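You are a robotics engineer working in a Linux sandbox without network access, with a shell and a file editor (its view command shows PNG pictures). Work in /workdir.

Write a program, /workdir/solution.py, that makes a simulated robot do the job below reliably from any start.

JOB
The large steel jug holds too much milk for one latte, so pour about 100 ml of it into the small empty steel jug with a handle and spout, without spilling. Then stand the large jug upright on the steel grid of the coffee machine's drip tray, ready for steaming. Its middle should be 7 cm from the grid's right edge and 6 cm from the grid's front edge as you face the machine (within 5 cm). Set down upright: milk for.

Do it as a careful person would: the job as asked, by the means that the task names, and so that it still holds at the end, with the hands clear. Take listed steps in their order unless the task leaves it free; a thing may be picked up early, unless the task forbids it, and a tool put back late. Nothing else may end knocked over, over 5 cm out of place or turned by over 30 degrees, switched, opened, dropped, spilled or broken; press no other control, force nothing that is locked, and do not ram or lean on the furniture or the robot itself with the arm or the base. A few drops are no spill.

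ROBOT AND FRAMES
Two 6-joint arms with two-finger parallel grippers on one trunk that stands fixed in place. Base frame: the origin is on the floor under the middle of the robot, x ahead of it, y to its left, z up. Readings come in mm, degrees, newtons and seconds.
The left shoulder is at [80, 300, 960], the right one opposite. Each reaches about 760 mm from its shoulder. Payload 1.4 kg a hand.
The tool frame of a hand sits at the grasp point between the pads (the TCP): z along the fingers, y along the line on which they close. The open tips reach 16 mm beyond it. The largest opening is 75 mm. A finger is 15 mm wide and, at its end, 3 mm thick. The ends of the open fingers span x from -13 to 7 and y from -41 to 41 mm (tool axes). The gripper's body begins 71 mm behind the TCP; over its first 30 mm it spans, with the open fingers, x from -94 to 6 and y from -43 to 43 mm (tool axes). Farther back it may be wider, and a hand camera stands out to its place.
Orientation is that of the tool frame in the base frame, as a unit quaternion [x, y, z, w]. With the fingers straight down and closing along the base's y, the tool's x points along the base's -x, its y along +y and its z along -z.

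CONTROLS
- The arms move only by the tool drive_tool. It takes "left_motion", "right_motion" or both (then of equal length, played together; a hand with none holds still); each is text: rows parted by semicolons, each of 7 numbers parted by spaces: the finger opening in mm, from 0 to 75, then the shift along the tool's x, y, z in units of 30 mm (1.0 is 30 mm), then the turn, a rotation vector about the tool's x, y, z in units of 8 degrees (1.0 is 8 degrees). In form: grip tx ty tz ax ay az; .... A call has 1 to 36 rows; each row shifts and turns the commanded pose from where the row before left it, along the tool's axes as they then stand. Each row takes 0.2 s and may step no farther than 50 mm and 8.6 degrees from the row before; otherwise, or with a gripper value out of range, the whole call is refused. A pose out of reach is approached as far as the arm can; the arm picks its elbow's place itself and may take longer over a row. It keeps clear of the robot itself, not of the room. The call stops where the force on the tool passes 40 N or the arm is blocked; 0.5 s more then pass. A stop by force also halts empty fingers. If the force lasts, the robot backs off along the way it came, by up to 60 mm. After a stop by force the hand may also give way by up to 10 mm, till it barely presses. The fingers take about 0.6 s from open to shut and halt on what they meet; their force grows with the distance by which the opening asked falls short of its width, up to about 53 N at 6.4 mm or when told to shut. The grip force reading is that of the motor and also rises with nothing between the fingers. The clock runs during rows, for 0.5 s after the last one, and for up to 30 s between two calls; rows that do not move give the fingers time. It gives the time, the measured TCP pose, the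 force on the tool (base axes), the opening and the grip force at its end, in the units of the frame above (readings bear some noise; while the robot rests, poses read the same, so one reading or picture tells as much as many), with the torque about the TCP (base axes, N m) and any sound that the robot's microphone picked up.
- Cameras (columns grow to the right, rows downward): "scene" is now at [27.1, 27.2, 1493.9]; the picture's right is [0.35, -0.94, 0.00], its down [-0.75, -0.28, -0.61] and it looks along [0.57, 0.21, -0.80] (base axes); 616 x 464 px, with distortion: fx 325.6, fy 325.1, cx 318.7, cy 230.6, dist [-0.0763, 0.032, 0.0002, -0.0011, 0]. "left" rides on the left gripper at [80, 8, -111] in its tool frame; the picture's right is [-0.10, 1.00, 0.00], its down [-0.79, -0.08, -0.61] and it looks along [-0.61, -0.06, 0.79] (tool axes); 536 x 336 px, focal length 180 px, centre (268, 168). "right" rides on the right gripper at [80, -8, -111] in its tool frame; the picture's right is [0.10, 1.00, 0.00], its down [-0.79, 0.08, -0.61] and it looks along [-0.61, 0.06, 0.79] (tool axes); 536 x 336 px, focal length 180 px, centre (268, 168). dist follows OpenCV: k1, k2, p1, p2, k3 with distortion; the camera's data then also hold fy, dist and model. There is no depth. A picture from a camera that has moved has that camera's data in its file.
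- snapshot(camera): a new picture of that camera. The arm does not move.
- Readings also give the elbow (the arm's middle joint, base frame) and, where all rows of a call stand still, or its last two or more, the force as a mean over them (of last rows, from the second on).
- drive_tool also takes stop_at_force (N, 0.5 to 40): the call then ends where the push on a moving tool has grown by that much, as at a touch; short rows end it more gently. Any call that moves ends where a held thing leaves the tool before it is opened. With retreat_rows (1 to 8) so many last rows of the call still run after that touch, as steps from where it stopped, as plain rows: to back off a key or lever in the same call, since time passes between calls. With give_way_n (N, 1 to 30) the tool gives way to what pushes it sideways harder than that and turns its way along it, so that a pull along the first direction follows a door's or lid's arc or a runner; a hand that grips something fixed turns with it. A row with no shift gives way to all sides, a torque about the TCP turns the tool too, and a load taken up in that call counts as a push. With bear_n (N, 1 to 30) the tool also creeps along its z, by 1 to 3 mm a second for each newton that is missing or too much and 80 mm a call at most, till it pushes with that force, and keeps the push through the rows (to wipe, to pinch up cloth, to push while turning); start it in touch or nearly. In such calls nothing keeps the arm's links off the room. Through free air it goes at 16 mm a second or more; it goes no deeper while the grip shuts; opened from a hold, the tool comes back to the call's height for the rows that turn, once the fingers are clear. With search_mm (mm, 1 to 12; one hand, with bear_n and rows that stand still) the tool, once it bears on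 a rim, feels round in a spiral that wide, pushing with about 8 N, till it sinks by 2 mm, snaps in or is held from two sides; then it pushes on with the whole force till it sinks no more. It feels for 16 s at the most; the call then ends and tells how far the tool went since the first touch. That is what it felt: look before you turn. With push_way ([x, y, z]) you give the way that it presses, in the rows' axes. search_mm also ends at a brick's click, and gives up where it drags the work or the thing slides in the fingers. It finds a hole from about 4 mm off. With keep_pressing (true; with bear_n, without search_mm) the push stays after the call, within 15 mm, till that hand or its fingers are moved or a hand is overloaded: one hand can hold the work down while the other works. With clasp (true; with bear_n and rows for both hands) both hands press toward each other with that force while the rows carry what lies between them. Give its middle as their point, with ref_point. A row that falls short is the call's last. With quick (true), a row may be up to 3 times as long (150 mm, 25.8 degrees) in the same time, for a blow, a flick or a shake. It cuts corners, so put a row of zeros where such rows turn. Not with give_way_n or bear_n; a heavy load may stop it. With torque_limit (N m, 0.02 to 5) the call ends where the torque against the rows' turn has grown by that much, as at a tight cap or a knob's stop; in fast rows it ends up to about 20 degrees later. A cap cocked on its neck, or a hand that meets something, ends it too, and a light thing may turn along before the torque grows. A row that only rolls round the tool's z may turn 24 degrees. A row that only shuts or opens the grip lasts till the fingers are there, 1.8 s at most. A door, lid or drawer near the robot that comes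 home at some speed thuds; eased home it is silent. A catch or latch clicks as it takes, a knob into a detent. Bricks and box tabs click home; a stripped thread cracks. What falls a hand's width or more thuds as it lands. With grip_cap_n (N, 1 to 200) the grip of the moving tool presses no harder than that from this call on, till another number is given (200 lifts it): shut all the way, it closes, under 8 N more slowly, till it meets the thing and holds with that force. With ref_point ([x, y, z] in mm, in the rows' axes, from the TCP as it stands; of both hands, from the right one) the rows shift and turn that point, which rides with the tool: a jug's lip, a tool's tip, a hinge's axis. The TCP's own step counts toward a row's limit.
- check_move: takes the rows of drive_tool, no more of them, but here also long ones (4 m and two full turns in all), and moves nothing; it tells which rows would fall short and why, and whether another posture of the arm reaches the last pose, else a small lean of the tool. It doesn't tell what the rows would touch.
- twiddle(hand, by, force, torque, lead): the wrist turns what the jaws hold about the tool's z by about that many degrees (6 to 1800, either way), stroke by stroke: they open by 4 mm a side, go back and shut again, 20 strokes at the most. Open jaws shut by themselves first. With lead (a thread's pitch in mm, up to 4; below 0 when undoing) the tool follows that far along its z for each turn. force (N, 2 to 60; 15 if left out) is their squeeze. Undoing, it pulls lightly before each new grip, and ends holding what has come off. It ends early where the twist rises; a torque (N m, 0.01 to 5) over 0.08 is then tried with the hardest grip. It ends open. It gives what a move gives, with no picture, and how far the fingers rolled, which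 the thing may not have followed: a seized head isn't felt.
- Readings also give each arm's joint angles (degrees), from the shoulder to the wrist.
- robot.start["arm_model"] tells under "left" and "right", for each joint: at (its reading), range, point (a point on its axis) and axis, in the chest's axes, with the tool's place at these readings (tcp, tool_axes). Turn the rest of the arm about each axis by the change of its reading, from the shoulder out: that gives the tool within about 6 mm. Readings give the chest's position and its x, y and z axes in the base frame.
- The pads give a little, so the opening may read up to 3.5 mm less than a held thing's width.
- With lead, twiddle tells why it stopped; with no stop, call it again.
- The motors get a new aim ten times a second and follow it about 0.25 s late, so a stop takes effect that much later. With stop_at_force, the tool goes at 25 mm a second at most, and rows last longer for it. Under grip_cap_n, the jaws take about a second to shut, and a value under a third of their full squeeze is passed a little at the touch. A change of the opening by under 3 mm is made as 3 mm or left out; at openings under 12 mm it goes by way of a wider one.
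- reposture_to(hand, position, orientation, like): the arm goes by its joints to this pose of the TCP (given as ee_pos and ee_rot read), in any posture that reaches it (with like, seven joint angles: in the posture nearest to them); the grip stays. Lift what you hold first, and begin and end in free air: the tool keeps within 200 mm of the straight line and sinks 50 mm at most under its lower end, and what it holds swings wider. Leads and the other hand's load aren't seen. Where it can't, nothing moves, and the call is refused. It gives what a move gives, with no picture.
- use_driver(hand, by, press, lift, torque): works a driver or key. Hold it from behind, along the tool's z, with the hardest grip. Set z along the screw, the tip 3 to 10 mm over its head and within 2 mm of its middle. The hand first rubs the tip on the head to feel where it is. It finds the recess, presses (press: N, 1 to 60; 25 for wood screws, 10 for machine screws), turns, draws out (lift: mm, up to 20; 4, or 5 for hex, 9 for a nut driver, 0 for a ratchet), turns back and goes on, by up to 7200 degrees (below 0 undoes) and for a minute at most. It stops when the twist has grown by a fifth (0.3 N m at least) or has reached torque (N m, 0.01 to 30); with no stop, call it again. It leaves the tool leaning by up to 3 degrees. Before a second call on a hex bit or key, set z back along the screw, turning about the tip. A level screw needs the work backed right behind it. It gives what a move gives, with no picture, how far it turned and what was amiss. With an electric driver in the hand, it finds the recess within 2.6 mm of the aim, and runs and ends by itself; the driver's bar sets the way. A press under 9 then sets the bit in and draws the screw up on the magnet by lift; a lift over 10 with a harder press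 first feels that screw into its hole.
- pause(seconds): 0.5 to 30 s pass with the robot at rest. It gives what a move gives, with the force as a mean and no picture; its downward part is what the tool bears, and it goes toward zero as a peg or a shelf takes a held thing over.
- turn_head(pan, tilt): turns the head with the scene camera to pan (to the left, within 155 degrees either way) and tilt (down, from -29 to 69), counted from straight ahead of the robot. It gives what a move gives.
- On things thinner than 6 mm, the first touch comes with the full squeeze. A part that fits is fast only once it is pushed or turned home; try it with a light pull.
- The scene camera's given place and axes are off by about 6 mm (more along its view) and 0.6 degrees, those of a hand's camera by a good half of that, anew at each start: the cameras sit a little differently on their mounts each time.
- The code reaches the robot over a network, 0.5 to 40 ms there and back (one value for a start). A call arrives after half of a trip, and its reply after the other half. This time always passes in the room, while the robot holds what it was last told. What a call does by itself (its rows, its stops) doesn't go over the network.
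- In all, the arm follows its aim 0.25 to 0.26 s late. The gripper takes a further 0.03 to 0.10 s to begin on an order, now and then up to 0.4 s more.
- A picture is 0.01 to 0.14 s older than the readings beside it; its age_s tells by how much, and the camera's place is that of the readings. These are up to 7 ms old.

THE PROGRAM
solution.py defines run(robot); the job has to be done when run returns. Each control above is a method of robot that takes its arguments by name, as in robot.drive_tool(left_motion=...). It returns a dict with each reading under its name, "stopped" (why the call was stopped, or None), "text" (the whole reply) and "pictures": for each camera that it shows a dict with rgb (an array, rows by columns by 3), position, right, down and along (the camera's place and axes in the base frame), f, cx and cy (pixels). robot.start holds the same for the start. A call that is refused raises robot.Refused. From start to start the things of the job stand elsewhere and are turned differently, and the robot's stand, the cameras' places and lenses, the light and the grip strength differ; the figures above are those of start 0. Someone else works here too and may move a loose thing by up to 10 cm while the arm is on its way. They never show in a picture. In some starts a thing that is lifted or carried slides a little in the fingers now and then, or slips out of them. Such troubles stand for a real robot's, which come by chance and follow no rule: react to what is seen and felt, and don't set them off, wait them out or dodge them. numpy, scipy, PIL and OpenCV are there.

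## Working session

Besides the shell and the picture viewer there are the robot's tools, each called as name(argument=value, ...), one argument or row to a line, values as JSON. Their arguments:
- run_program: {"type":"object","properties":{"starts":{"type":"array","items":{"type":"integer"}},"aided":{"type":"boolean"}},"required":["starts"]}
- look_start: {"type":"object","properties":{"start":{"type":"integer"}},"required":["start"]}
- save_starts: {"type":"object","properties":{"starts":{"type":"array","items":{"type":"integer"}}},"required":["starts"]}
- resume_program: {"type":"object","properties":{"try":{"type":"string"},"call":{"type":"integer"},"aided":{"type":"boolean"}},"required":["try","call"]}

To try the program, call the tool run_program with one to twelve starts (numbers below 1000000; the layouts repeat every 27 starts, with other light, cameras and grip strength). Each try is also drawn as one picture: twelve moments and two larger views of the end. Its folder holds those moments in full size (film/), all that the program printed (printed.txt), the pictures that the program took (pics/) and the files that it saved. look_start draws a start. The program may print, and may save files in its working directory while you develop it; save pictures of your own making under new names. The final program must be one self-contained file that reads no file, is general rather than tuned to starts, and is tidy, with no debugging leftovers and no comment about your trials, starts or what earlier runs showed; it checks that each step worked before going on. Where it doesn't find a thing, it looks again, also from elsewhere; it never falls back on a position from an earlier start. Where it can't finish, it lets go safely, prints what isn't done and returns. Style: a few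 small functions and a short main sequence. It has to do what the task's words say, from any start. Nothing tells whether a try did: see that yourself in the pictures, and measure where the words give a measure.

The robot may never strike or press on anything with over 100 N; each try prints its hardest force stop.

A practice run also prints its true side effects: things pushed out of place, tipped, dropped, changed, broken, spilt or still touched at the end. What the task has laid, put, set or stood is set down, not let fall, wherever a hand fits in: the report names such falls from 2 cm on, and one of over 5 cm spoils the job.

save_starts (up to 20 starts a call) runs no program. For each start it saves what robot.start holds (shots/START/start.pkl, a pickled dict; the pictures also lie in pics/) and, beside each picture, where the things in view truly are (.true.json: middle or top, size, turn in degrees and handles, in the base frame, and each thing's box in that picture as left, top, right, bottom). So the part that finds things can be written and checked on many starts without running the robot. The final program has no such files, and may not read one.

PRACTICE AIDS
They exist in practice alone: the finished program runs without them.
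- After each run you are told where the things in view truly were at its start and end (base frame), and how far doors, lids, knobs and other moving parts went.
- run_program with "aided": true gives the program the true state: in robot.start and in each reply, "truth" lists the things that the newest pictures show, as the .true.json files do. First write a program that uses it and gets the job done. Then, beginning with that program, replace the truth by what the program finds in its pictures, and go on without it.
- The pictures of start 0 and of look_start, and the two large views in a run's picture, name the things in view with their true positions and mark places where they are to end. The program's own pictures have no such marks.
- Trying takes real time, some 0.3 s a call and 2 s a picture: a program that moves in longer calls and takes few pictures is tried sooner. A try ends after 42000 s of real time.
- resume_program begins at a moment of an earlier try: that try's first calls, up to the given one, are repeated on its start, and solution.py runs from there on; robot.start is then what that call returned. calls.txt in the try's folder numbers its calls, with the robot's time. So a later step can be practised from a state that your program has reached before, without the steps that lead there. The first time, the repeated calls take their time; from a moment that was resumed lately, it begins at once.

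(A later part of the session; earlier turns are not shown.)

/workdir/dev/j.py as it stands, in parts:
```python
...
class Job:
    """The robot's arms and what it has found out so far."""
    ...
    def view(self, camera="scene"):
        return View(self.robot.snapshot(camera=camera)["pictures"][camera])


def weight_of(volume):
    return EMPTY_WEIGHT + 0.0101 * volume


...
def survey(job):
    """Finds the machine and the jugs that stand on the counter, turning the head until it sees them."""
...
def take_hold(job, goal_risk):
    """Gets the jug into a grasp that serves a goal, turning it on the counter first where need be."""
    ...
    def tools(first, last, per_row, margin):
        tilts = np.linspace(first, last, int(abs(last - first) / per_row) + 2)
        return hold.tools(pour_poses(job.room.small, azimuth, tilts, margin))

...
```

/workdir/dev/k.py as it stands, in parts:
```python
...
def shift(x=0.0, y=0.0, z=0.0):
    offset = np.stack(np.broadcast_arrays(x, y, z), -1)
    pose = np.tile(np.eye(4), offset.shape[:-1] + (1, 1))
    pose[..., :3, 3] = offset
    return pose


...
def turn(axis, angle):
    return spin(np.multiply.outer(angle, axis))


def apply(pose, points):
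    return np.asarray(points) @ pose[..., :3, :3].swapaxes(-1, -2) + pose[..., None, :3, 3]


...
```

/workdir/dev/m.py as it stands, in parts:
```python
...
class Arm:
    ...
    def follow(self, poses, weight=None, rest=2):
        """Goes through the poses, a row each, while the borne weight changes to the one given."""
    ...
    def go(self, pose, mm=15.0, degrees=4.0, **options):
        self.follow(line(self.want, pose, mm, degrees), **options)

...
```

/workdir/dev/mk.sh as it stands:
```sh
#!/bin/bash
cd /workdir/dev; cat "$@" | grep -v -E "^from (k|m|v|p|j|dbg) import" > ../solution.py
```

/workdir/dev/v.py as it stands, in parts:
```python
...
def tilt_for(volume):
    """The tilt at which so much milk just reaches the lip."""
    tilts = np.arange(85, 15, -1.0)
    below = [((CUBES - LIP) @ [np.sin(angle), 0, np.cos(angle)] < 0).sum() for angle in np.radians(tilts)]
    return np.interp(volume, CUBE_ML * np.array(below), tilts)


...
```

```bash
cd /workdir/dev; cat seq.py; python3 lg.py 037_start8 | head -40
```

```text
from t import *
import sys
L=pickle.load(open('../runs/'+sys.argv[1]+'/log.pkl','rb')); n=0; a,b=int(sys.argv[2]),int(sys.argv[3])
for e in L:
    if 'r' not in e:
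        if a<=n<=b and e['call'][0]=='>' and e['call']!='>fit': print(e['call'])
        continue
    n+=1
    if not a<=n<=b: continue
    r=e['r']
    if e['call']=='drive_tool':
        h=[k for k in e['kw'] if 'motion' in k][0][:-7]; rows=e['kw'][h+'_motion'].split(';'); T=rd(r,h)
        t=[t for t in r.get('truth',[]) if t['name']=='milk jug']
        print(n,r['clock'],h[0],len(rows),rows[-1].split()[0][:4],r[h+'_ee_pos'],'z',T[:3,2].round(2),'y',T[:3,1].round(2),'F',r[h+'_contact_force'],r[h+'_opening'],r['stopped'] or '',[(k,r[k]) for k in r if 'reach' in k or 'sound' in k] or '',(t[0]['centre'],t[0]['yaw'],t[0]['tilt']) if t else '')
    else:
        t=[t for t in r.get('truth',[]) if t['name']=='milk jug']
        print(n,e['call'],e['kw'],(t[0]['centre'],t[0]['yaw'],t[0]['tilt']) if t else '')
== 037_start8
006_s survey ['[551. 188. 945.] 111 0.0 m 0.43', '[498. -51. 955.] -123 0.0 m 0.44'] true [494.0, -53.0, 955.0] -124.0 0
plan 11.4 5 [485.  69. 955.] -60 0.0
010_l jug_ m 0.41 d [-11.  -3.  28.] [3. 1. 5.] [489. -54. 983.] -118 3.2 
   bias left [ 0.   0.3  0.3  3.2 -0.   1.3] [482. -51. 960.] -118 1.3 true [494.0, -53.0, 955.0] -124.0 0
012_l jug_ m 0.40 d [-3.  3.  0.] [ 0. -2. -3.] [481. -50. 984.] -121 3.3 
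   bias left [0.  0.4 0.3 3.4 0.  0.8] [478. -48. 960.] -121 1.3 true [494.0, -53.0, 955.0] -123.0 0
shut 34.2 2.7 true [497.0, -55.0, 955.0] -119.0 0
>set_down
open 49.9 41.9 true [491.0, 71.0, 955.0] -58.0 0
034_s survey ['[552. 189. 945.] 111 0.0 m 0.43', '[496.  74. 955.] -57 0.0 m 0.41'] true [491.0, 71.0, 955.0] -58.0 0
plan 7.9 10 False
039_r jug_ m 0.46 d [ 5. -5. -8.] [-3. -0. -1.] [500.  68. 947.] -59 3.1 
   bias right [ 0.   0.   0.  -1.9  0.   0. ] [503.  71. 957.] -59 1.3 true [491.0, 71.0, 955.0] -58.0 0
043_r jug_ m 0.37 d [ 0.  1. -3.] [0. 0. 0.] [502.  71. 944.] -58 3.0 
   bias right [ 0.   0.1  0.1 -2.2  0.  -0.1] [504.  72. 955.] -58 0.9 true [491.0, 71.0, 955.0] -58.0 0
shut 90.2 2.7 true [491.0, 71.0, 955.0] -57.0 0
>set_down
open 119.9 42.1 true [498.0, 31.0, 959.0] -94.0 83
072_s survey ['[551. 189. 945.] 110 0.0 m 0.44', '[642. 288. 955.] -17 0.0 m 0.25'] true [203.0, -340.0, 38.0] 156.0 92
076_s survey ['[554. 191. 945.] 111 0.0 m 0.45', '[ 699. -383.  955.] 6 0.0 m 0.20'] true [203.0, -340.0, 38.0] 156.0 92
079_s survey ['[549. 189. 945.] 107 0.0 m 0.45', '[ 684. -374.  955.] -0 0.0 m 0.23'] true [203.0, -340.0, 38.0] 156.0 92
082_s survey ['[552. 193. 945.] 111 0.0 m 0.43', '[ 687. -373.  955.] -0 0.0 m 0.21'] true [203.0, -340.0, 38.0] 156.0 92
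085_s survey ['[551. 189. 945.] 111 0.0 m 0.43', '[642. 289. 955.] -18 0.0 m 0.23'] true [203.0, -340.0, 38.0] 156.0 92
088_s survey ['[554. 190. 945.] 112 0.0 m 0.43', '[ 697. -384.  955.] 3 0.0 m 0.20'] true [203.0, -340.0, 38.0] 156.0 92
091_s survey ['[550. 189. 945.] 112 0.0 m 0.45', '[ 684. -375.  955.] 0 0.0 m 0.22'] true [203.0, -340.0, 38.0] 156.0 92
094_s survey ['[551. 191. 945.] 110 0.0 m 0.44', '[643. 291. 955.] -15 0.0 m 0.23'] true [203.0, -340.0, 38.0] 156.0 92
097_s survey ['[550. 189. 945.] 111 0.0 m 0.43', '[641. 288. 955.] -17 0.0 m 0.24'] true [203.0, -340.0, 38.0] 156.0 92
100_s survey ['[553. 192. 945.] 109 0.0 m 0.43', '[643. 288. 955.] -17 0.0 m 0.24'] true [203.0, -340.0, 38.0] 156.0 92
103_s survey ['[552. 186. 945.] 109 0.0 m 0.44', '[ 684. -374.  955.] 1 0.0 m 0.24'] true [203.0, -340.0, 38.0] 156.0 92
106_s survey ['[550. 193. 945.] 110 0.0 m 0.43', '[ 687. -373.  955.] 5 0.0 m 0.21'] true [203.0, -340.0, 38.0] 156.0 92
109_s survey ['[550. 191. 945.] 111 0.0 m 0.43', '[ 684. -373.  955.] 2 0.0 m 0.23'] true [203.0, -340.0, 38.0] 156.0 92
112_s survey ['[553. 192. 945.] 109 0.0 m 0.43', '[ 688. -468.  955.] 112 0.0 m 0.23'] true [203.0, -340.0, 38.0] 156.0 92
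115_s survey ['[550. 189. 945.] 112 0.0 m 0.44', '[ 683. -375.  955.] 0 0.0 m 0.23'] true [203.0, -340.0, 38.0] 156.0 92
118_s survey ['[550. 191. 945.] 110 0.0 m 0.45', '[ 685. -371.  955.] 0 0.0 m 0.22'] true [203.0, -340.0, 38.0] 156.0 92
121_s survey ['[550. 191. 945.] 111 0.0 m 0.44', '[ 685. -476.  955.] 104 0.0 m 0.23'] true [203.0, -340.0, 38.0] 156.0 92
124_s survey ['[555. 191. 945.] 111 0.0 m 0.43', '[ 684. -472.  955.] 100 0.0 m 0.23'] true [203.0, -340.0, 38.0] 156.0 92
127_s survey ['[549. 188. 945.] 110 0.0 m 0.44', '[ 684. -375.  955.] 2 0.0 m 0.24'] true [203.0, -340.0, 38.0] 156.0 92
130_s survey ['[550. 193. 945.] 111 0.0 m 0.43', '[ 687. -374.  955.] -1 0.0 m 0.22'] true [203.0, -340.0, 38.0] 156.0 92
133_s survey ['[550. 191. 945.] 111 0.0 m 0.44', '[ 633. -348.  955.] -0 0.0 m 0.24'] true [203.0, -340.0, 38.0] 156.0 92
```

View /workdir/runs/037_start8/film.png

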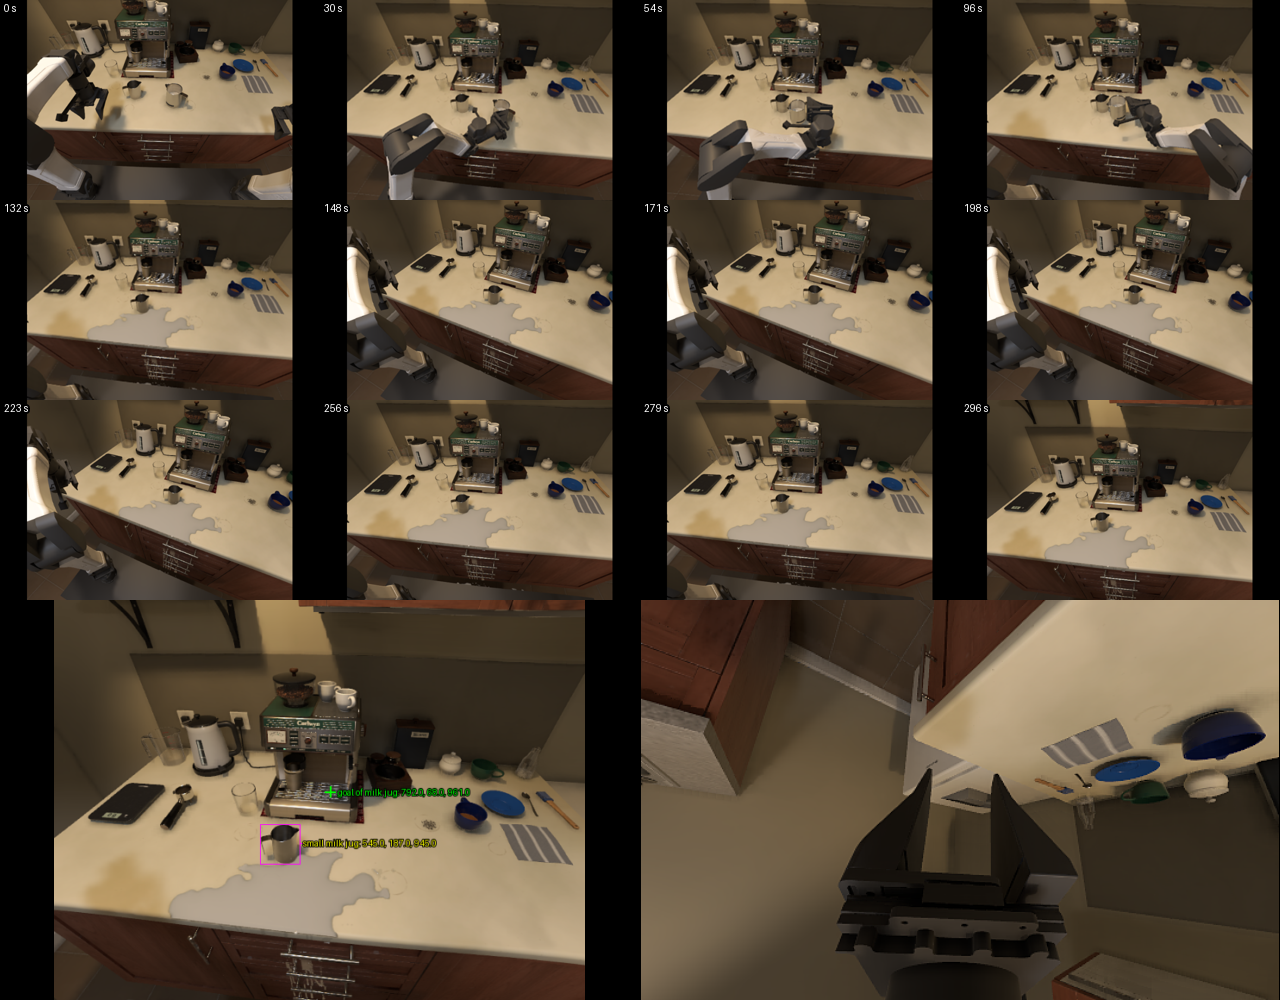

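```bash
cd /workdir/dev; python3 seq.py 037_start8 14 62 | cut -c1-210
```

```text
14 36.0 l 6 0.00 [451.7, -89.3, 1032.4] z [ 0.6 -0.8  0.1] y [-0.1  0.1  1. ] F [0.2, -0.1, -8.5] 2.7   ([496.0, -57.0, 960.0], -119.0, 0)
15 37.5 l 5 0.00 [452.1, -89.1, 1040.1] z [ 0.6 -0.8  0.1] y [-0.1  0.1  1. ] F [-0.2, 0.5, -7.7] 2.7   ([495.0, -56.0, 968.0], -119.0, 1)
16 42.2 l 21 0.00 [487.2, 27.5, 1036.1] z [1.  0.1 0. ] y [-0.  0.  1.] F [-1.8, 2.3, -2.8] 2.7   ([492.0, 69.0, 978.0], -58.0, 2)
>set_down
17 43.9 l 6 0.00 [487.4, 27.1, 1025.0] z [1.  0.1 0. ] y [-0.  0.  1.] F [1.1, -0.3, -1.9] 2.7   ([492.0, 69.0, 967.0], -58.0, 2)
18 47.1 l 13 0.00 [486.7, 28.3, 1012.6] z [1.  0.1 0. ] y [-0.  0.  1.] F [1.5, -1.1, 0.7] 2.7   ([491.0, 70.0, 956.0], -58.0, 1)
19 48.2 l 3 0.00 [486.8, 28.7, 1012.8] z [1.  0.1 0. ] y [-0.  0.  1.] F [-0.4, 0.8, 0.7] 2.7   ([491.0, 70.0, 956.0], -58.0, 1)
20 49.9 l 5 42.0 [486.8, 28.9, 1012.8] z [1.  0.1 0. ] y [-0.  0.  1.] F [-0.3, 0.0, 0.6] 41.9   ([491.0, 71.0, 955.0], -58.0, 0)
21 51.8 l 7 42.0 [425.1, 21.4, 1009.0] z [1.  0.1 0. ] y [-0.   0.1  1. ] F [3.1, -3.1, -2.8] 41.9   ([491.0, 71.0, 955.0], -58.0, 0)
22 54.0 l 8 42.0 [424.8, 22.0, 1089.6] z [1.  0.1 0. ] y [-0.   0.1  1. ] F [0.4, 0.3, -3.4] 41.9   ([491.0, 71.0, 955.0], -58.0, 0)
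23 61.7 l 36 42.0 [232.9, 544.1, 1141.9] z [ 0.4  0.5 -0.8] y [-0.8  0.6  0. ] F [0.6, -0.5, -2.6] 41.9   ([491.0, 71.0, 955.0], -58.0, 0)
24 turn_head {'pan': 5, 'tilt': 45} ([491.0, 71.0, 955.0], -58.0, 0)
25 pause {'seconds': 0.5} ([491.0, 71.0, 955.0], -58.0, 0)
26 snapshot {'camera': 'scene'} ([491.0, 71.0, 955.0], -58.0, 0)
>find_jugs
>plan_grasp
>pinch_jug
27 78.3 r 36 42.0 [449.0, 28.9, 1083.4] z [ 0.9  0.3 -0. ] y [ 0. -0.  1.] F [0.5, -0.5, 2.3] 42.1   ([491.0, 71.0, 955.0], -58.0, 0)
28 79.0 r 1 42.0 [449.0, 28.9, 1083.4] z [ 0.9  0.3 -0. ] y [ 0. -0.  1.] F [-0.3, -1.1, 1.6] 42.1   ([491.0, 71.0, 955.0], -58.0, 0)
29 79.9 r 2 42.0 [453.3, 28.3, 1075.7] z [ 0.9  0.3 -0. ] y [0. 0. 1.] F [-0.3, 0.7, 2.3] 42.1   ([491.0, 71.0, 955.0], -58.0, 0)
30 snapshot {'camera': 'right'} ([491.0, 71.0, 955.0], -58.0, 0)
>calibrate
31 82.7 r 9 42.0 [462.5, 8.9, 985.5] z [ 0.9  0.3 -0.1] y [0.1 0.  1. ] F [-1.0, 1.8, 2.4] 42.1   ([491.0, 71.0, 955.0], -58.0, 0)
32 83.6 r 2 42.0 [465.4, 6.4, 987.2] z [ 0.9  0.3 -0.1] y [0.1 0.  1. ] F [-3.0, -1.8, 1.3] 42.1   ([491.0, 71.0, 955.0], -58.0, 0)
33 snapshot {'camera': 'right'} ([491.0, 71.0, 955.0], -58.0, 0)
>calibrate
34 86.0 r 7 42.0 [495.8, 24.5, 984.3] z [ 0.9  0.3 -0.1] y [0. 0. 1.] F [-2.5, -2.2, 0.8] 42.1   ([491.0, 71.0, 955.0], -58.0, 0)
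35 88.3 r 9 42.0 [524.3, 33.3, 984.2] z [ 0.9  0.3 -0.1] y [0. 0. 1.] F [-3.1, -1.7, 2.0] 42.1   ([491.0, 71.0, 955.0], -58.0, 0)
36 90.2 r 5 0.00 [525.1, 34.4, 989.3] z [ 0.9  0.3 -0. ] y [0. 0. 1.] F [-2.7, -1.8, 1.2] 2.7   ([491.0, 71.0, 955.0], -57.0, 0)
>lift
37 92.4 r 8 0.00 [527.4, 33.2, 1000.4] z [ 0.9  0.3 -0. ] y [0. 0. 1.] F [-1.5, 0.4, -8.8] 2.7   ([493.0, 71.0, 963.0], -57.0, 1)
38 94.1 r 6 0.00 [526.6, 31.9, 1010.4] z [ 0.9  0.3 -0. ] y [0. 0. 1.] F [-1.0, 0.0, -7.4] 2.7   ([492.0, 70.0, 973.0], -57.0, 1)
39 95.8 r 6 0.00 [527.6, 31.7, 1022.8] z [ 0.9  0.3 -0. ] y [0. 0. 1.] F [-0.6, 0.3, -8.8] 2.7   ([494.0, 70.0, 985.0], -57.0, 1)
40 97.6 r 6 0.00 [527.3, 31.6, 1036.6] z [ 0.9  0.3 -0. ] y [0. 0. 1.] F [-0.1, 0.7, -8.9] 2.7   ([494.0, 70.0, 999.0], -57.0, 1)
41 99.3 r 6 0.00 [528.6, 31.8, 1047.6] z [ 0.9  0.3 -0. ] y [0. 0. 1.] F [0.3, -0.2, -7.3] 2.7   ([495.0, 70.0, 1010.0], -57.0, 1)
42 101.0 r 6 0.00 [528.8, 31.6, 1059.2] z [ 0.9  0.3 -0. ] y [0. 0. 1.] F [1.6, 1.2, -7.7] 2.7   ([495.0, 70.0, 1021.0], -57.0, 1)
43 102.7 r 6 0.00 [530.2, 31.9, 1070.6] z [ 0.9  0.3 -0. ] y [0. 0. 1.] F [-1.4, -0.6, -7.9] 2.7   ([496.0, 71.0, 1033.0], -57.0, 1)
44 104.5 r 6 0.00 [529.8, 30.4, 1082.8] z [ 0.9  0.3 -0. ] y [0. 0. 1.] F [-3.0, -1.1, -7.5] 14.0   ([513.0, 35.0, 1019.0], -50.0, 51)
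45 106.0 r 5 0.00 [529.8, 30.5, 1082.9] z [ 0.9  0.3 -0. ] y [0. 0. 1.] F [-1.6, 0.2, -7.4] 13.8   ([514.0, 35.0, 1019.0], -50.0, 51)
>set_down
46 113.7 r 36 0.00 [526.4, 31.3, 1036.1] z [0.9 0.3 0.1] y [-0.1 -0.1  1. ] F [-0.5, 0.4, 1.3] 13.2   ([517.0, 36.0, 974.0], -56.0, 53)
47 116.9 r 13 0.00 [524.0, 32.3, 1034.0] z [0.9 0.3 0.1] y [-0.1 -0.1  1. ] F [-1.1, 0.1, 4.8] 13.2   ([516.0, 35.0, 974.0], -57.0, 53)
48 118.2 r 4 0.00 [523.6, 31.6, 1036.1] z [0.9 0.3 0.1] y [-0.1 -0.1  1. ] F [3.5, 0.6, -3.2] 13.2   ([517.0, 35.0, 974.0], -57.0, 52)
49 119.9 r 5 42.0 [520.6, 36.6, 1028.3] z [0.9 0.3 0.1] y [-0.  -0.1  1. ] F [2.6, 1.3, -2.2] 42.1   ([498.0, 31.0, 959.0], -94.0, 83)
50 121.8 r 7 42.0 [459.8, 14.7, 1018.2] z [0.9 0.3 0. ] y [-0.  -0.1  1. ] F [3.8, 1.2, -2.2] 42.4   ([463.0, 13.0, 956.0], -130.0, 87)
51 124.2 r 9 42.0 [460.4, 14.7, 1086.8] z [0.9 0.3 0. ] y [ 0. -0.  1.] F [-0.5, 0.2, -5.8] 42.4   ([447.0, -5.0, 1013.0], -101.0, 87)
52 131.9 r 36 42.0 [233.3, -529.4, 1126.6] z [ 0.3 -0.5 -0.8] y [0.8 0.6 0. ] F [0.1, 1.9, -2.8] 42.1   ([211.0, -349.0, 41.0], 155.0, 92)
53 133.0 r 3 42.0 [215.6, -527.0, 1131.0] z [ 0.3 -0.4 -0.8] y [ 0.8  0.6 -0. ] F [1.5, -0.4, -1.6] 42.1   ([203.0, -340.0, 38.0], 156.0, 92)
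54 turn_head {'pan': 5, 'tilt': 45} ([203.0, -340.0, 38.0], 156.0, 92)
55 pause {'seconds': 0.5} ([203.0, -340.0, 38.0], 156.0, 92)
56 snapshot {'camera': 'scene'} ([203.0, -340.0, 38.0], 156.0, 92)
>find_jugs
57 turn_head {'pan': -15, 'tilt': 48} ([203.0, -340.0, 38.0], 156.0, 92)
58 pause {'seconds': 0.5} ([203.0, -340.0, 38.0], 156.0, 92)
59 snapshot {'camera': 'scene'} ([203.0, -340.0, 38.0], 156.0, 92)
>find_jugs
60 turn_head {'pan': 22, 'tilt': 48} ([203.0, -340.0, 38.0], 156.0, 92)
61 pause {'seconds': 0.5} ([203.0, -340.0, 38.0], 156.0, 92)
62 snapshot {'camera': 'scene'} ([203.0, -340.0, 38.0], 156.0, 92)
>find_jugs
```

```bash
cd /workdir/dev; python3 lg.py 037_start10; python3 lg.py 037_start9 | head -34
```

```text
== 037_start10
006_s survey ['[441. 298. 945.] -76 0.0 m 0.43', '[499.  56. 955.] 165 0.0 m 0.40'] true [484.0, 56.0, 955.0] 165.0 0
plan 7.1 7 [ 485. -178.  955.] 60 0.0
009_r jug_ m 0.44 d [-24.  -1.   5.] [ 3. -2. -3.] [475.  54. 960.] 163 3.4 
   bias right [ 0.   0.2  0.2 -0.4  0.  -2. ] [479.  54. 960.] 163 2.3 true [484.0, 56.0, 955.0] 165.0 0
011_r jug_ m 0.35 d [ 1. -3.  1.] [-0. -1.  0.] [479.  51. 960.] 163 3.8 
   bias right [ 0.   0.4  0.3 -0.5  0.  -2.4] [480.  51. 960.] 163 2.2 true [484.0, 56.0, 955.0] 165.0 0
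shut 35.7 2.9 true [483.0, 56.0, 956.0] 165.0 2
>set_down
open 54.6 41.9 true [471.0, -173.0, 955.0] 62.0 0
034_s survey ['[441. 298. 945.] -76 0.0 m 0.44', '[ 483. -178.  955.] 62 0.0 m 0.42'] true [471.0, -173.0, 955.0] 62.0 0
plan 3.4 0 False
039_l jug_ m 0.29 d [-16.  14.   7.] [5. 2. 3.] [ 465. -164.  961.] 65 5.7 
   bias left [ 0.   0.4  0.2 -2.2 -0.  -3.1] [ 470. -161.  963.] 65 3.9 true [471.0, -173.0, 955.0] 62.0 0
041_l jug_ m 0.19 d [ 0. -4. -4.] [ 0. -1. -2.] [ 469. -165.  958.] 63 5.6 
048_s survey ['[442. 298. 945.] -76 0.0 m 0.44', '[ 484. -178.  955.] 60 0.0 m 0.41'] true [471.0, -173.0, 955.0] 62.0 0
plan 4.5 1 False
053_l jug_ m 0.45 d [ -1.  21. -25.] [ 5. -5. -0.] [ 479. -159.  930.] 60 6.2 
   bias left [ 0.   0.3  0.2 -4.1  0.  -1.5] [ 485. -163.  943.] 60 3.7 true [471.0, -173.0, 955.0] 62.0 0
055_l jug_ m 0.34 d [-3. -6. -3.] [ 0. -1.  1.] [ 480. -167.  926.] 61 6.8 
   bias left [ 0.   0.3  0.3 -5.  -0.  -0.6] [ 482. -170.  947.] 61 2.9 true [471.0, -173.0, 955.0] 62.0 0
shut 128.4 2.7 true [472.0, -173.0, 955.0] 62.0 0
078_s bare m 0.50 d [-19.  -8.   3.] [-0. -0. -2.] [ 254.    1. 1158.] 10 1.8 true [246.0, 3.0, 1156.0] 6.0 1
078_s MILK 240 0.183
083_s smal m 0.44 d [-0. -0.  0.] [ 0.  0. -1.] [442. 298. 945.] -76 0.0 
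083_s bare m 0.43 d [25. 23.  3.] [ 0.  0. -3.] [ 472.  399. 1076.] 81 0.6 true [454.0, 392.0, 1080.0] 81.0 2
085_s smal m 0.44 d [ 1. -0.  0.] [ 0.  0. -0.] [442. 298. 945.] -76 0.0 
085_s bare m 0.47 d [-1.  5.  2.] [-0.  0.  5.] [ 446.  396. 1060.] 88 41.7 true [430.0, 386.0, 1066.0] 84.0 40
tip [ 42.5  57.5 184.9] reached 57.5
093_s bare m 0.47 d [-18. -30.   0.] [ 0. -0. -3.] [ 252.  -22. 1150.] 8 1.8 true [242.0, -17.0, 1150.0] 7.0 1
093_s MILK 198 0.199
098_s smal m 0.41 d [ 0. -0.  0.] [0. 0. 0.] [442. 298. 945.] -75 0.0 
098_s bare m 0.44 d [22. 25.  2.] [ 0. -0. -5.] [ 469.  400. 1078.] 79 0.5 true [450.0, 393.0, 1082.0] 83.0 2
101_s smal m 0.39 d [ 1. -0.  0.] [ 0.  0. -1.] [443. 298. 945.] -77 0.0 
101_s bare m 0.50 d [-1.  3.  3.] [-0. -0.  2.] [ 447.  396. 1061.] 87 45.7 true [430.0, 391.0, 1066.0] 91.0 44
tip [ 46.1  63.  139.9] reached 63.0
111_s bare m 0.46 d [-20. -33.   1.] [-0.  0.  2.] [ 251.  -27. 1152.] 1 2.2 true [242.0, -22.0, 1151.0] 3.0 2
111_s MILK 147 0.187
>stand_on_grid
114_s bare m 0.39 d [32. 36.  4.] [ 0.  0. -2.] [ 684.  178. 1091.] 94 1.2 true [657.0, 177.0, 1093.0] 99.0 1
>set_down
open 249.8 42.2 true [781.0, 139.0, 1016.0] 101.0 0
125_s jug_ m 0.38 d [ 6. -5.  0.] [0. 0. 4.] [ 808.  139. 1016.] 100 0.0 
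STOP 264.5 None [('left hand out of reach, approached as far as the arm can', 'row 9 (row 9: joint 4 at its end (1 is at the shoulder); short by 12.0 mm and 2.0 degrees)')] [370.3, 447.5, 1113.7] [-25.2, 14.2, 0.0, 56.6, 87.7, 90.3, 0.0]
STOP 265.2 None [('left hand out of reach, approached as far as the arm can', 'row 1 (row 1: joint 4 at its end (1 is at the shoulder); short by 20.0 mm and 4.0 degrees)')] [366.8, 445.5, 1105.5] [-25.2, 13.9, 0.0, 58.7, 87.5, 90.5, 0.2]
== 037_start9
006_s survey ['[555. 358. 945.] -124 0.0 m 0.42', '[522. -30. 955.] -19 0.0 m 0.44'] true [525.0, -37.0, 955.0] -20.0 0
plan 5.9 2 False
009_l jug_ m 0.41 d [ 10. -18.   5.] [ 3. -1. -0.] [532. -47. 961.] -20 2.6 
   bias left [0.  0.2 0.1 0.1 0.  0.6] [530. -47. 958.] -20 2.3 true [525.0, -37.0, 955.0] -20.0 0
011_l jug_ m 0.33 d [-4.  2. -1.] [-0. -2.  0.] [528. -46. 960.] -19 3.2 
   bias left [ 0.   0.4  0.2 -0.  -0.1  1.3] [526. -46. 957.] -20 1.8 true [525.0, -37.0, 955.0] -20.0 0
shut 32.8 2.8 true [527.0, -38.0, 956.0] -22.0 1
035_s bare m 0.51 d [ 0. -7. -4.] [-0. -0. -1.] [ 273.   -0. 1149.] -1 0.4 true [274.0, -6.0, 1154.0] -3.0 1
035_s MILK 221 0.161
039_s smal m 0.42 d [ 1. -2.  0.] [ 0.  0. -1.] [556. 356. 945.] -125 0.0 
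039_s bare m 0.42 d [-1. -2.  1.] [-0. -0. -5.] [ 567.  430. 1075.] 79 0.5 true [571.0, 426.0, 1077.0] 82.0 1
043_s smal m 0.42 d [ 1. -0.  0.] [ 0.  0. -0.] [556. 358. 945.] -124 0.0 
043_s bare m 0.48 d [2. 1. 1.] [-0. -0. -1.] [ 570.  454. 1054.] 83 44.2 true [573.0, 451.0, 1057.0] 87.0 44
tip [ 44.1  59.2 166.2] reached 59.2
>stand_aside
>set_down
open 101.5 41.8 true [480.0, 547.0, 955.0] 86.0 0
066_s survey ['[556. 359. 945.] -123 0.0 m 0.41', '[685. 287. 955.] 93 0.0 m 0.27'] true [480.0, 547.0, 955.0] 86.0 0
070_s survey ['[558. 360. 945.] -123 0.0 m 0.43', '[676. 278. 955.] 94 0.0 m 0.24'] true [480.0, 547.0, 955.0] 86.0 0
073_s survey ['[555. 358. 945.] -122 0.0 m 0.40', '[ 626. -289.  955.] 5 0.0 m 0.23'] true [480.0, 547.0, 955.0] 86.0 0
076_s survey ['[556. 359. 945.] -123 0.0 m 0.41', '[687. 287. 955.] 95 0.0 m 0.27'] true [480.0, 547.0, 955.0] 86.0 0
079_s survey ['[556. 358. 945.] -124 0.0 m 0.42', '[684. 287. 955.] 97 0.0 m 0.27'] true [480.0, 547.0, 955.0] 86.0 0
082_s survey ['[556. 359. 945.] -123 0.0 m 0.42', '[712.  86. 955.] -60 0.0 m 0.32'] true [480.0, 547.0, 955.0] 86.0 0
plan inf None False
085_s survey ['[556. 359. 945.] -124 0.0 m 0.41', '[712.  85. 955.] -60 0.0 m 0.35'] true [480.0, 547.0, 955.0] 86.0 0
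plan inf None False
089_s survey ['[556. 358. 945.] -124 0.0 m 0.42', '[721.  87. 955.] -44 0.0 m 0.35'] true [480.0, 547.0, 955.0] 86.0 0
plan inf None False
092_s survey ['[556. 359. 945.] -124 0.0 m 0.42', '[683. 287. 955.] 95 0.0 m 0.26'] true [480.0, 547.0, 955.0] 86.0 0
095_s survey ['[557. 359. 945.] -124 0.0 m 0.42', '[712.  87. 955.] -59 0.0 m 0.32'] true [480.0, 547.0, 955.0] 86.0 0
plan inf None False
098_s survey ['[556. 359. 945.] -123 0.0 m 0.41', '[683. 288. 955.] 97 0.0 m 0.27'] true [480.0, 547.0, 955.0] 86.0 0
101_s survey ['[557. 360. 945.] -123 0.0 m 0.43', '[684. 284. 955.] 94 0.0 m 0.25'] true [480.0, 547.0, 955.0] 86.0 0
```

```bash
cd /workdir/dev; python3 seq.py 037_start10 13 24 | cut -c1-210;  python3 seq.py 037_start10 44 100 | cut -c1-210
```

```text
13 35.7 r 5 0.00 [437.1, 65.9, 1005.3] z [ 0.1  1.  -0. ] y [-0.1 -0.  -1. ] F [-1.6, -0.7, 1.3] 2.9   ([483.0, 56.0, 956.0], 165.0, 2)
>lift
14 37.7 r 7 0.00 [437.1, 66.0, 1010.6] z [ 0.1  1.  -0. ] y [-0.1 -0.  -1. ] F [1.4, 0.2, -8.9] 2.9   ([482.0, 55.0, 957.0], 165.0, 3)
15 39.2 r 5 0.00 [436.9, 66.6, 1017.6] z [ 0.1  1.  -0. ] y [-0.1 -0.  -1. ] F [1.1, -0.2, -9.3] 2.9   ([482.0, 56.0, 964.0], 165.0, 3)
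16 46.8 r 35 0.00 [485.4, -134.6, 1023.7] z [ 1.  -0.3 -0. ] y [-0.  0. -1.] F [0.8, -0.4, -4.0] 2.9   ([473.0, -174.0, 979.0], 61.0, 4)
>set_down
17 48.6 r 6 0.00 [485.7, -134.6, 1010.0] z [ 1.  -0.3 -0. ] y [-0.  0. -1.] F [2.1, 0.1, -0.7] 2.9   ([475.0, -171.0, 966.0], 61.0, 4)
18 51.7 r 13 0.00 [484.4, -135.5, 1000.6] z [ 1.  -0.3 -0. ] y [ 0.   0.1 -1. ] F [0.4, -1.4, 1.2] 2.9   ([474.0, -171.0, 956.0], 61.0, 3)
19 52.9 r 3 0.00 [483.5, -136.3, 1001.2] z [ 0.9 -0.3 -0. ] y [ 0.   0.1 -1. ] F [1.8, 0.6, -1.6] 2.9   ([473.0, -171.0, 956.0], 60.0, 2)
20 54.6 r 5 42.0 [483.4, -136.1, 998.7] z [ 0.9 -0.3 -0. ] y [-0.   0.1 -1. ] F [1.8, 1.0, 0.2] 41.9   ([471.0, -173.0, 955.0], 62.0, 0)
21 56.6 r 7 42.0 [422.3, -118.2, 999.8] z [ 0.9 -0.3 -0. ] y [-0.   0.1 -1. ] F [2.1, 0.0, -1.3] 41.9   ([471.0, -173.0, 955.0], 62.0, 0)
22 58.7 r 8 42.0 [422.2, -117.9, 1080.6] z [ 0.9 -0.3 -0. ] y [-0.   0.1 -1. ] F [-0.2, -0.9, -1.7] 41.9   ([471.0, -173.0, 955.0], 62.0, 0)
23 66.5 r 36 42.0 [223.2, -530.6, 1133.6] z [ 0.3 -0.5 -0.8] y [0.8 0.5 0. ] F [0.3, 0.8, -2.3] 41.9   ([471.0, -173.0, 955.0], 62.0, 0)
24 turn_head {'pan': 5, 'tilt': 45} ([471.0, -173.0, 955.0], 62.0, 0)
44 122.2 l 7 42.0 [468.4, -122.7, 970.9] z [ 1.  -0.3 -0.1] y [-0.1  0.1 -1. ] F [-2.5, 2.9, 0.7] 42.0   ([471.0, -173.0, 955.0], 62.0, 0)
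45 123.2 l 2 42.0 [470.5, -122.2, 971.4] z [ 1.  -0.3 -0.1] y [-0.1  0.1 -1. ] F [-3.4, 3.4, 2.4] 42.0   ([471.0, -173.0, 955.0], 62.0, 0)
46 124.1 l 2 42.0 [471.9, -122.3, 972.9] z [ 1.  -0.3 -0.1] y [-0.1  0.1 -1. ] F [-2.3, 2.6, 1.6] 42.0   ([471.0, -173.0, 955.0], 62.0, 0)
47 126.5 l 9 42.0 [501.9, -130.1, 974.5] z [ 1.  -0.3 -0.1] y [-0.1  0.1 -1. ] F [-3.9, 3.9, 0.9] 42.0   ([471.0, -173.0, 955.0], 62.0, 0)
48 128.4 l 5 0.00 [502.5, -130.8, 976.4] z [ 1.  -0.3 -0.1] y [-0.1  0.1 -1. ] F [-4.0, 3.0, 0.8] 2.7   ([472.0, -173.0, 955.0], 62.0, 0)
>lift
49 130.6 l 8 0.00 [504.7, -129.8, 981.0] z [ 1.  -0.3 -0.1] y [-0.1  0.1 -1. ] F [-0.6, 0.5, -7.8] 2.7   ([473.0, -173.0, 956.0], 62.0, 2)
50 132.3 l 6 0.00 [504.3, -129.1, 991.6] z [ 1.  -0.3 -0.1] y [-0.1  0.1 -1. ] F [-0.2, 0.9, -7.9] 2.7   ([473.0, -172.0, 967.0], 62.0, 2)
51 134.1 l 6 0.00 [505.0, -128.8, 1004.3] z [ 1.  -0.3 -0.1] y [-0.1  0.1 -1. ] F [-0.6, 0.7, -7.7] 2.7   ([473.0, -172.0, 979.0], 62.0, 2)
52 135.8 l 6 0.00 [505.5, -129.3, 1016.3] z [ 1.  -0.3 -0.1] y [-0.1  0.1 -1. ] F [-0.6, -0.1, -7.8] 2.7   ([474.0, -173.0, 991.0], 62.0, 2)
53 137.6 l 6 0.00 [505.6, -129.5, 1027.2] z [ 1.  -0.3 -0.1] y [-0.1  0.1 -1. ] F [1.0, -0.1, -7.4] 2.7   ([475.0, -177.0, 1002.0], 64.0, 2)
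54 139.4 l 6 0.00 [506.2, -129.0, 1039.9] z [ 1.  -0.3 -0.1] y [-0.1  0.1 -1. ] F [-0.7, 0.3, -7.4] 2.7   ([475.0, -177.0, 1014.0], 64.0, 2)
55 141.1 l 6 0.00 [506.6, -129.3, 1052.6] z [ 1.  -0.3 -0.1] y [-0.1  0.1 -1. ] F [-1.0, 0.3, -7.5] 2.7   ([475.0, -177.0, 1027.0], 64.0, 2)
56 142.9 l 6 0.00 [506.6, -129.6, 1065.7] z [ 1.  -0.3 -0.1] y [-0.1  0.1 -1. ] F [0.4, 1.1, -7.4] 2.7   ([476.0, -178.0, 1040.0], 64.0, 2)
57 144.6 l 6 0.00 [509.1, -128.6, 1077.9] z [ 1.  -0.3 -0.1] y [-0.1  0.1 -1. ] F [-0.2, 0.7, -7.2] 2.5   ([471.0, -178.0, 1053.0], 53.0, 2)
58 146.4 l 6 0.00 [510.3, -129.3, 1090.7] z [ 1.  -0.3 -0.1] y [-0.1  0.1 -1. ] F [2.6, -3.2, -8.0] 2.5   ([472.0, -179.0, 1065.0], 53.0, 2)
59 147.2 l 1 0.00 [509.9, -129.8, 1090.4] z [ 1.  -0.3 -0.1] y [-0.1  0.1 -1. ] F [1.1, -0.1, -7.3] 2.5   ([472.0, -179.0, 1065.0], 53.0, 2)
60 152.5 l 24 0.00 [314.2, 29.3, 1181.9] z [ 0.4 -0.9 -0.1] y [-0.1  0.  -1. ] F [1.6, -1.1, -3.0] 2.5   ([246.0, 3.0, 1156.0], 6.0, 1)
61 pause {'seconds': 1.0} ([246.0, 3.0, 1156.0], 6.0, 1)
62 snapshot {'camera': 'scene'} ([246.0, 3.0, 1156.0], 6.0, 1)
>find
>milk_volume
>tip
63 159.0 l 19 0.00 [463.9, 435.1, 1095.3] z [ 1.   0.2 -0.1] y [-0.1 -0.1 -1. ] F [-0.9, -1.2, -1.5] 2.5   ([452.0, 391.0, 1075.0], 82.0, 1)
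64 160.0 l 2 0.00 [463.8, 434.6, 1094.6] z [ 1.   0.1 -0.1] y [-0.1 -0.1 -1. ] F [-0.7, -2.1, -3.1] 2.5   ([452.0, 389.0, 1075.0], 81.0, 1)
65 160.9 l 2 0.00 [464.7, 436.4, 1096.5] z [ 1.   0.1 -0.1] y [-0.1 -0.1 -1. ] F [-0.2, -1.2, -2.5] 2.5   ([453.0, 390.0, 1077.0], 81.0, 2)
66 161.9 l 2 0.00 [465.6, 436.9, 1099.0] z [ 1.   0.2 -0.1] y [-0.1 -0.1 -1. ] F [0.5, 1.4, -2.8] 2.5   ([454.0, 392.0, 1080.0], 81.0, 2)
67 snapshot {'camera': 'scene'} ([454.0, 392.0, 1080.0], 81.0, 2)
>find
68 167.1 l 20 0.00 [437.8, 392.0, 1101.9] z [1.  0.1 0.1] y [ 0.   0.6 -0.8] F [3.0, 2.4, -4.2] 2.5   ([430.0, 386.0, 1066.0], 84.0, 40)
69 snapshot {'camera': 'scene'} ([430.0, 386.0, 1066.0], 84.0, 40)
>find
70 170.1 l 9 0.00 [440.6, 388.9, 1072.3] z [1.  0.1 0.1] y [ 0.   0.6 -0.8] F [-0.9, -0.3, -1.1] 2.5   ([431.0, 382.0, 1035.0], 78.0, 41)
71 177.4 l 34 0.00 [438.4, 368.1, 1081.1] z [1.  0.  0.1] y [ 0.   0.8 -0.6] F [1.0, 0.6, -4.2] 2.5   ([430.0, 376.0, 1044.0], 76.0, 55)
72 182.6 l 23 0.00 [442.1, 408.8, 1096.8] z [ 1.   0.1 -0.1] y [-0.1 -0.1 -1. ] F [-0.2, 0.3, -1.3] 2.5   ([429.0, 361.0, 1077.0], 79.0, 2)
73 187.3 l 20 0.00 [307.1, 10.1, 1176.4] z [ 0.4 -0.9 -0.1] y [-0.1  0.1 -1. ] F [-0.8, 1.5, -6.7] 2.5   ([242.0, -17.0, 1150.0], 7.0, 1)
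74 pause {'seconds': 1.0} ([242.0, -17.0, 1150.0], 7.0, 1)
75 snapshot {'camera': 'scene'} ([242.0, -17.0, 1150.0], 7.0, 1)
>find
>milk_volume
>tip
76 194.3 l 20 0.00 [457.4, 440.7, 1094.3] z [ 1.   0.2 -0.1] y [-0.1 -0.1 -1. ] F [-1.8, -0.7, -4.3] 2.5   ([447.0, 395.0, 1074.0], 83.0, 1)
77 195.3 l 2 0.00 [459.7, 439.7, 1096.5] z [ 1.   0.2 -0.1] y [-0.1 -0.1 -1. ] F [-0.7, 1.0, -2.2] 2.5   ([449.0, 394.0, 1078.0], 83.0, 2)
78 196.2 l 2 0.00 [459.4, 439.2, 1096.6] z [ 1.   0.2 -0.1] y [-0.1 -0.1 -1. ] F [-1.5, -0.6, -4.8] 2.5   ([448.0, 391.0, 1077.0], 83.0, 2)
79 197.2 l 2 0.00 [460.0, 440.6, 1100.6] z [ 1.   0.2 -0.1] y [-0.1 -0.1 -1. ] F [-1.1, -0.7, -2.0] 2.5   ([450.0, 393.0, 1082.0], 83.0, 2)
80 snapshot {'camera': 'scene'} ([450.0, 393.0, 1082.0], 83.0, 2)
>find
81 202.8 l 22 0.00 [434.7, 391.8, 1098.8] z [1.  0.1 0.2] y [ 0.   0.7 -0.7] F [1.1, 1.2, -1.4] 2.5   ([429.0, 388.0, 1063.0], 89.0, 44)
82 203.8 l 2 0.00 [434.9, 394.3, 1101.9] z [1.  0.2 0.2] y [ 0.   0.7 -0.7] F [1.9, 2.5, -3.3] 2.5   ([430.0, 391.0, 1066.0], 91.0, 44)
83 snapshot {'camera': 'scene'} ([430.0, 391.0, 1066.0], 91.0, 44)
>find
84 206.6 l 8 0.00 [435.1, 388.7, 1078.2] z [1.  0.1 0.2] y [ 0.   0.7 -0.7] F [-0.7, 0.3, -0.9] 2.5   ([430.0, 385.0, 1042.0], 88.0, 45)
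85 207.6 l 2 0.00 [436.4, 391.9, 1075.1] z [1.  0.1 0.2] y [ 0.   0.7 -0.7] F [-1.6, -1.8, -3.0] 2.5   ([431.0, 387.0, 1039.0], 87.0, 45)
86 215.4 l 36 0.00 [435.5, 367.4, 1085.4] z [1.  0.1 0.2] y [ 0.1  0.9 -0.5] F [0.3, 2.1, -2.4] 2.3   ([431.0, 382.0, 1052.0], 89.0, 61)
87 216.1 l 1 0.00 [435.5, 367.4, 1085.4] z [1.  0.1 0.2] y [ 0.1  0.9 -0.5] F [0.9, 1.8, -2.7] 2.3   ([431.0, 382.0, 1052.0], 89.0, 61)
88 221.5 l 24 0.00 [440.2, 418.5, 1098.6] z [ 1.   0.2 -0.1] y [-0.1 -0.  -1. ] F [0.2, 0.2, -1.5] 2.3   ([433.0, 374.0, 1080.0], 87.0, 2)
89 226.0 l 19 0.00 [304.6, 3.3, 1177.8] z [ 0.3 -0.9 -0.1] y [-0.1  0.1 -1. ] F [-3.1, 2.2, -6.5] 2.3   ([242.0, -22.0, 1151.0], 3.0, 2)
90 pause {'seconds': 1.0} ([242.0, -22.0, 1151.0], 3.0, 2)
91 snapshot {'camera': 'scene'} ([242.0, -22.0, 1151.0], 3.0, 2)
>find
>milk_volume
>stand_on_grid
92 233.8 l 26 0.00 [650.3, 212.8, 1102.4] z [ 0.9  0.4 -0.1] y [-0.1  0.  -1. ] F [-6.0, 1.8, -2.7] 2.3   ([653.0, 178.0, 1082.0], 100.0, 1)
93 234.8 l 2 0.00 [653.1, 212.3, 1112.2] z [ 0.9  0.4 -0.1] y [-0.1  0.  -1. ] F [-5.3, 0.9, -3.8] 2.3   ([657.0, 177.0, 1093.0], 99.0, 1)
94 snapshot {'camera': 'scene'} ([657.0, 177.0, 1093.0], 99.0, 1)
>find
95 237.4 l 8 0.00 [648.7, 177.7, 1089.7] z [ 0.9  0.5 -0.1] y [-0.1  0.  -1. ] F [-6.2, 1.6, -4.3] 2.3   ([654.0, 144.0, 1070.0], 102.0, 1)
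96 241.8 l 19 0.00 [766.8, 178.3, 1058.4] z [ 0.9  0.5 -0.1] y [-0.1  0.  -1. ] F [-9.8, 2.6, -3.7] 2.3   ([780.0, 139.0, 1031.0], 101.0, 0)
>set_down
97 243.7 l 7 0.00 [767.8, 178.2, 1043.3] z [ 0.9  0.5 -0.1] y [-0.1  0.  -1. ] F [5.2, -2.0, -1.0] 2.3   ([781.0, 139.0, 1017.0], 101.0, 1)
98 246.9 l 13 0.00 [767.8, 178.4, 1040.5] z [ 0.9  0.5 -0.1] y [-0.1  0.  -1. ] F [1.3, 0.5, 1.9] 2.3   ([781.0, 140.0, 1017.0], 101.0, 2)
99 248.1 l 3 0.00 [766.4, 176.6, 1040.1] z [ 0.9  0.5 -0.1] y [-0.1  0.  -1. ] F [7.5, -2.1, 0.8] 2.3   ([780.0, 140.0, 1018.0], 101.0, 2)
100 249.8 l 5 42.0 [765.5, 177.4, 1033.6] z [ 0.9  0.5 -0.1] y [-0.1  0.  -1. ] F [3.6, -1.4, 0.0] 42.2   ([781.0, 139.0, 1016.0], 101.0, 0)
```

View /workdir/runs/037_start10/film.png

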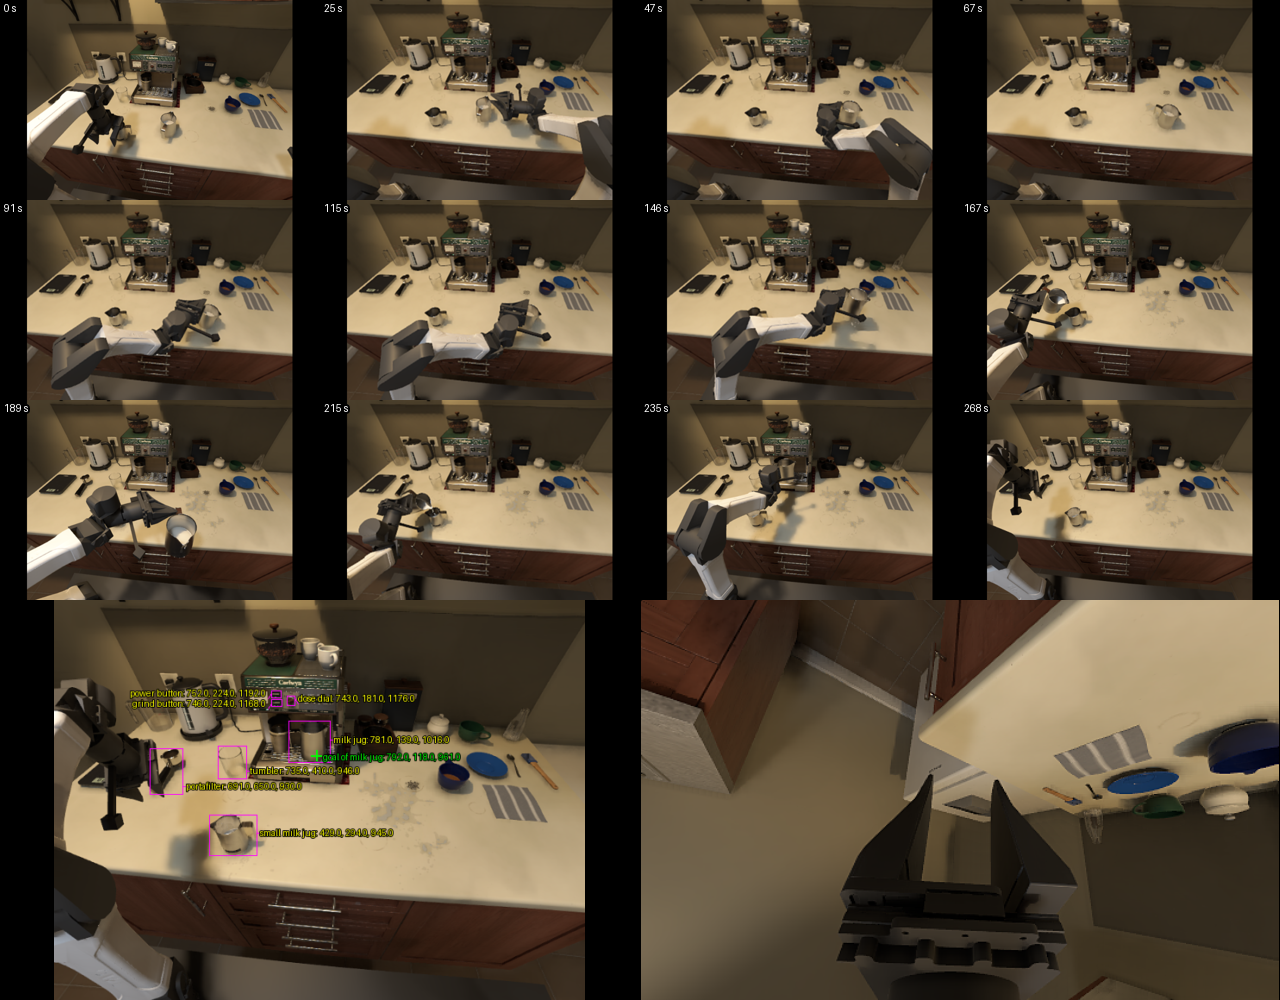

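```bash
cd /workdir/dev; cat mkx.py; cat > x_ln.py <<'E'

LEAN = @LEAN@
def leaning(jug, lean):
    leaned = shift(53, 0, 95) @ turn(Y, -lean) @ shift(-53, 0, -95)
    return shift(z=-apply(leaned, [(-43, 0, 0)])[0, 2]) @ jug @ leaned
_lift = lift
def lift(job, height):
    if height < 50: return _lift(job, height)
    hold, arm = job.hold, job.hold.arm
    J = hold.jug
    def say():
        t = [t for t in arm.reply.get('truth', []) if t['name'] == 'milk jug']
        print(arm.reply[arm.hand + '_opening'], t and (t[0]['centre'], t[0]['yaw'], t[0]['tilt']), end=' | ')
    arm.go(shift(z=12) @ arm.at, mm=1.5, weight=weight_of(job.volume)); say()
    arm.follow([hold.tools(leaning(shift(z=12) @ J, a)) for a in np.linspace(0, LEAN, 18)]); say()
    for z in range(27, 135, 15):
        arm.go(hold.tools(leaning(shift(z=z) @ J, LEAN)), mm=2.6, rest=0); say()
def _run(robot):
    job = Job(robot); survey(job); take_hold(job, pour_risk); job.robot.pause(seconds=2); job.view()
E
sed 's/@LEAN@/32.0/' x_ln.py > x_tmp.py; ./mk.sh k.py v.py p.py m.py j.py spy.py x_tmp.py; python3 -c "
from v import *
print([(v,round(float(tilt_for(v)),1)) for v in (100,150,200,225,250,275,300,320)])"
```

```text
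import pickle,sys
run,a,b,cap=sys.argv[1],int(sys.argv[2]),int(sys.argv[3]),float(sys.argv[4]); sub=int(sys.argv[5]) if len(sys.argv)>5 else 1
L=[e for e in pickle.load(open(f'/workdir/runs/{run}/log.pkl','rb')) if 'r' in e]
K=[dict(e['kw']) for e in L[a:b]]
if sub>1:
    k=list(K[-1])[0]; rows=[[float(x) for x in r.split()] for r in K[-1][k].split(';')]
    K[-1][k]=';'.join([' '.join(f'{x/sub:.5f}' for x in r) for r in rows for _ in range(sub)][:36])
if cap: K[0]['grip_cap_n']=cap
open('/workdir/solution.py','w').write(f'''K={K!r}
def run(robot):
    for k in K:
        r=robot.drive_tool(**k); h=list(k)[0][:-7]
        print(r['clock'], r[h+'_ee_pos'][2], r[h+'_opening'], r[h+'_finger_force'], r.get('stopped'))
    robot.pause(seconds=1.0)
    robot.snapshot(camera='scene')
''')
[(100, 60.9), (150, 55.6), (200, 51.0), (225, 48.8), (250, 46.6), (275, 44.1), (300, 41.4), (320, 39.0)]
```

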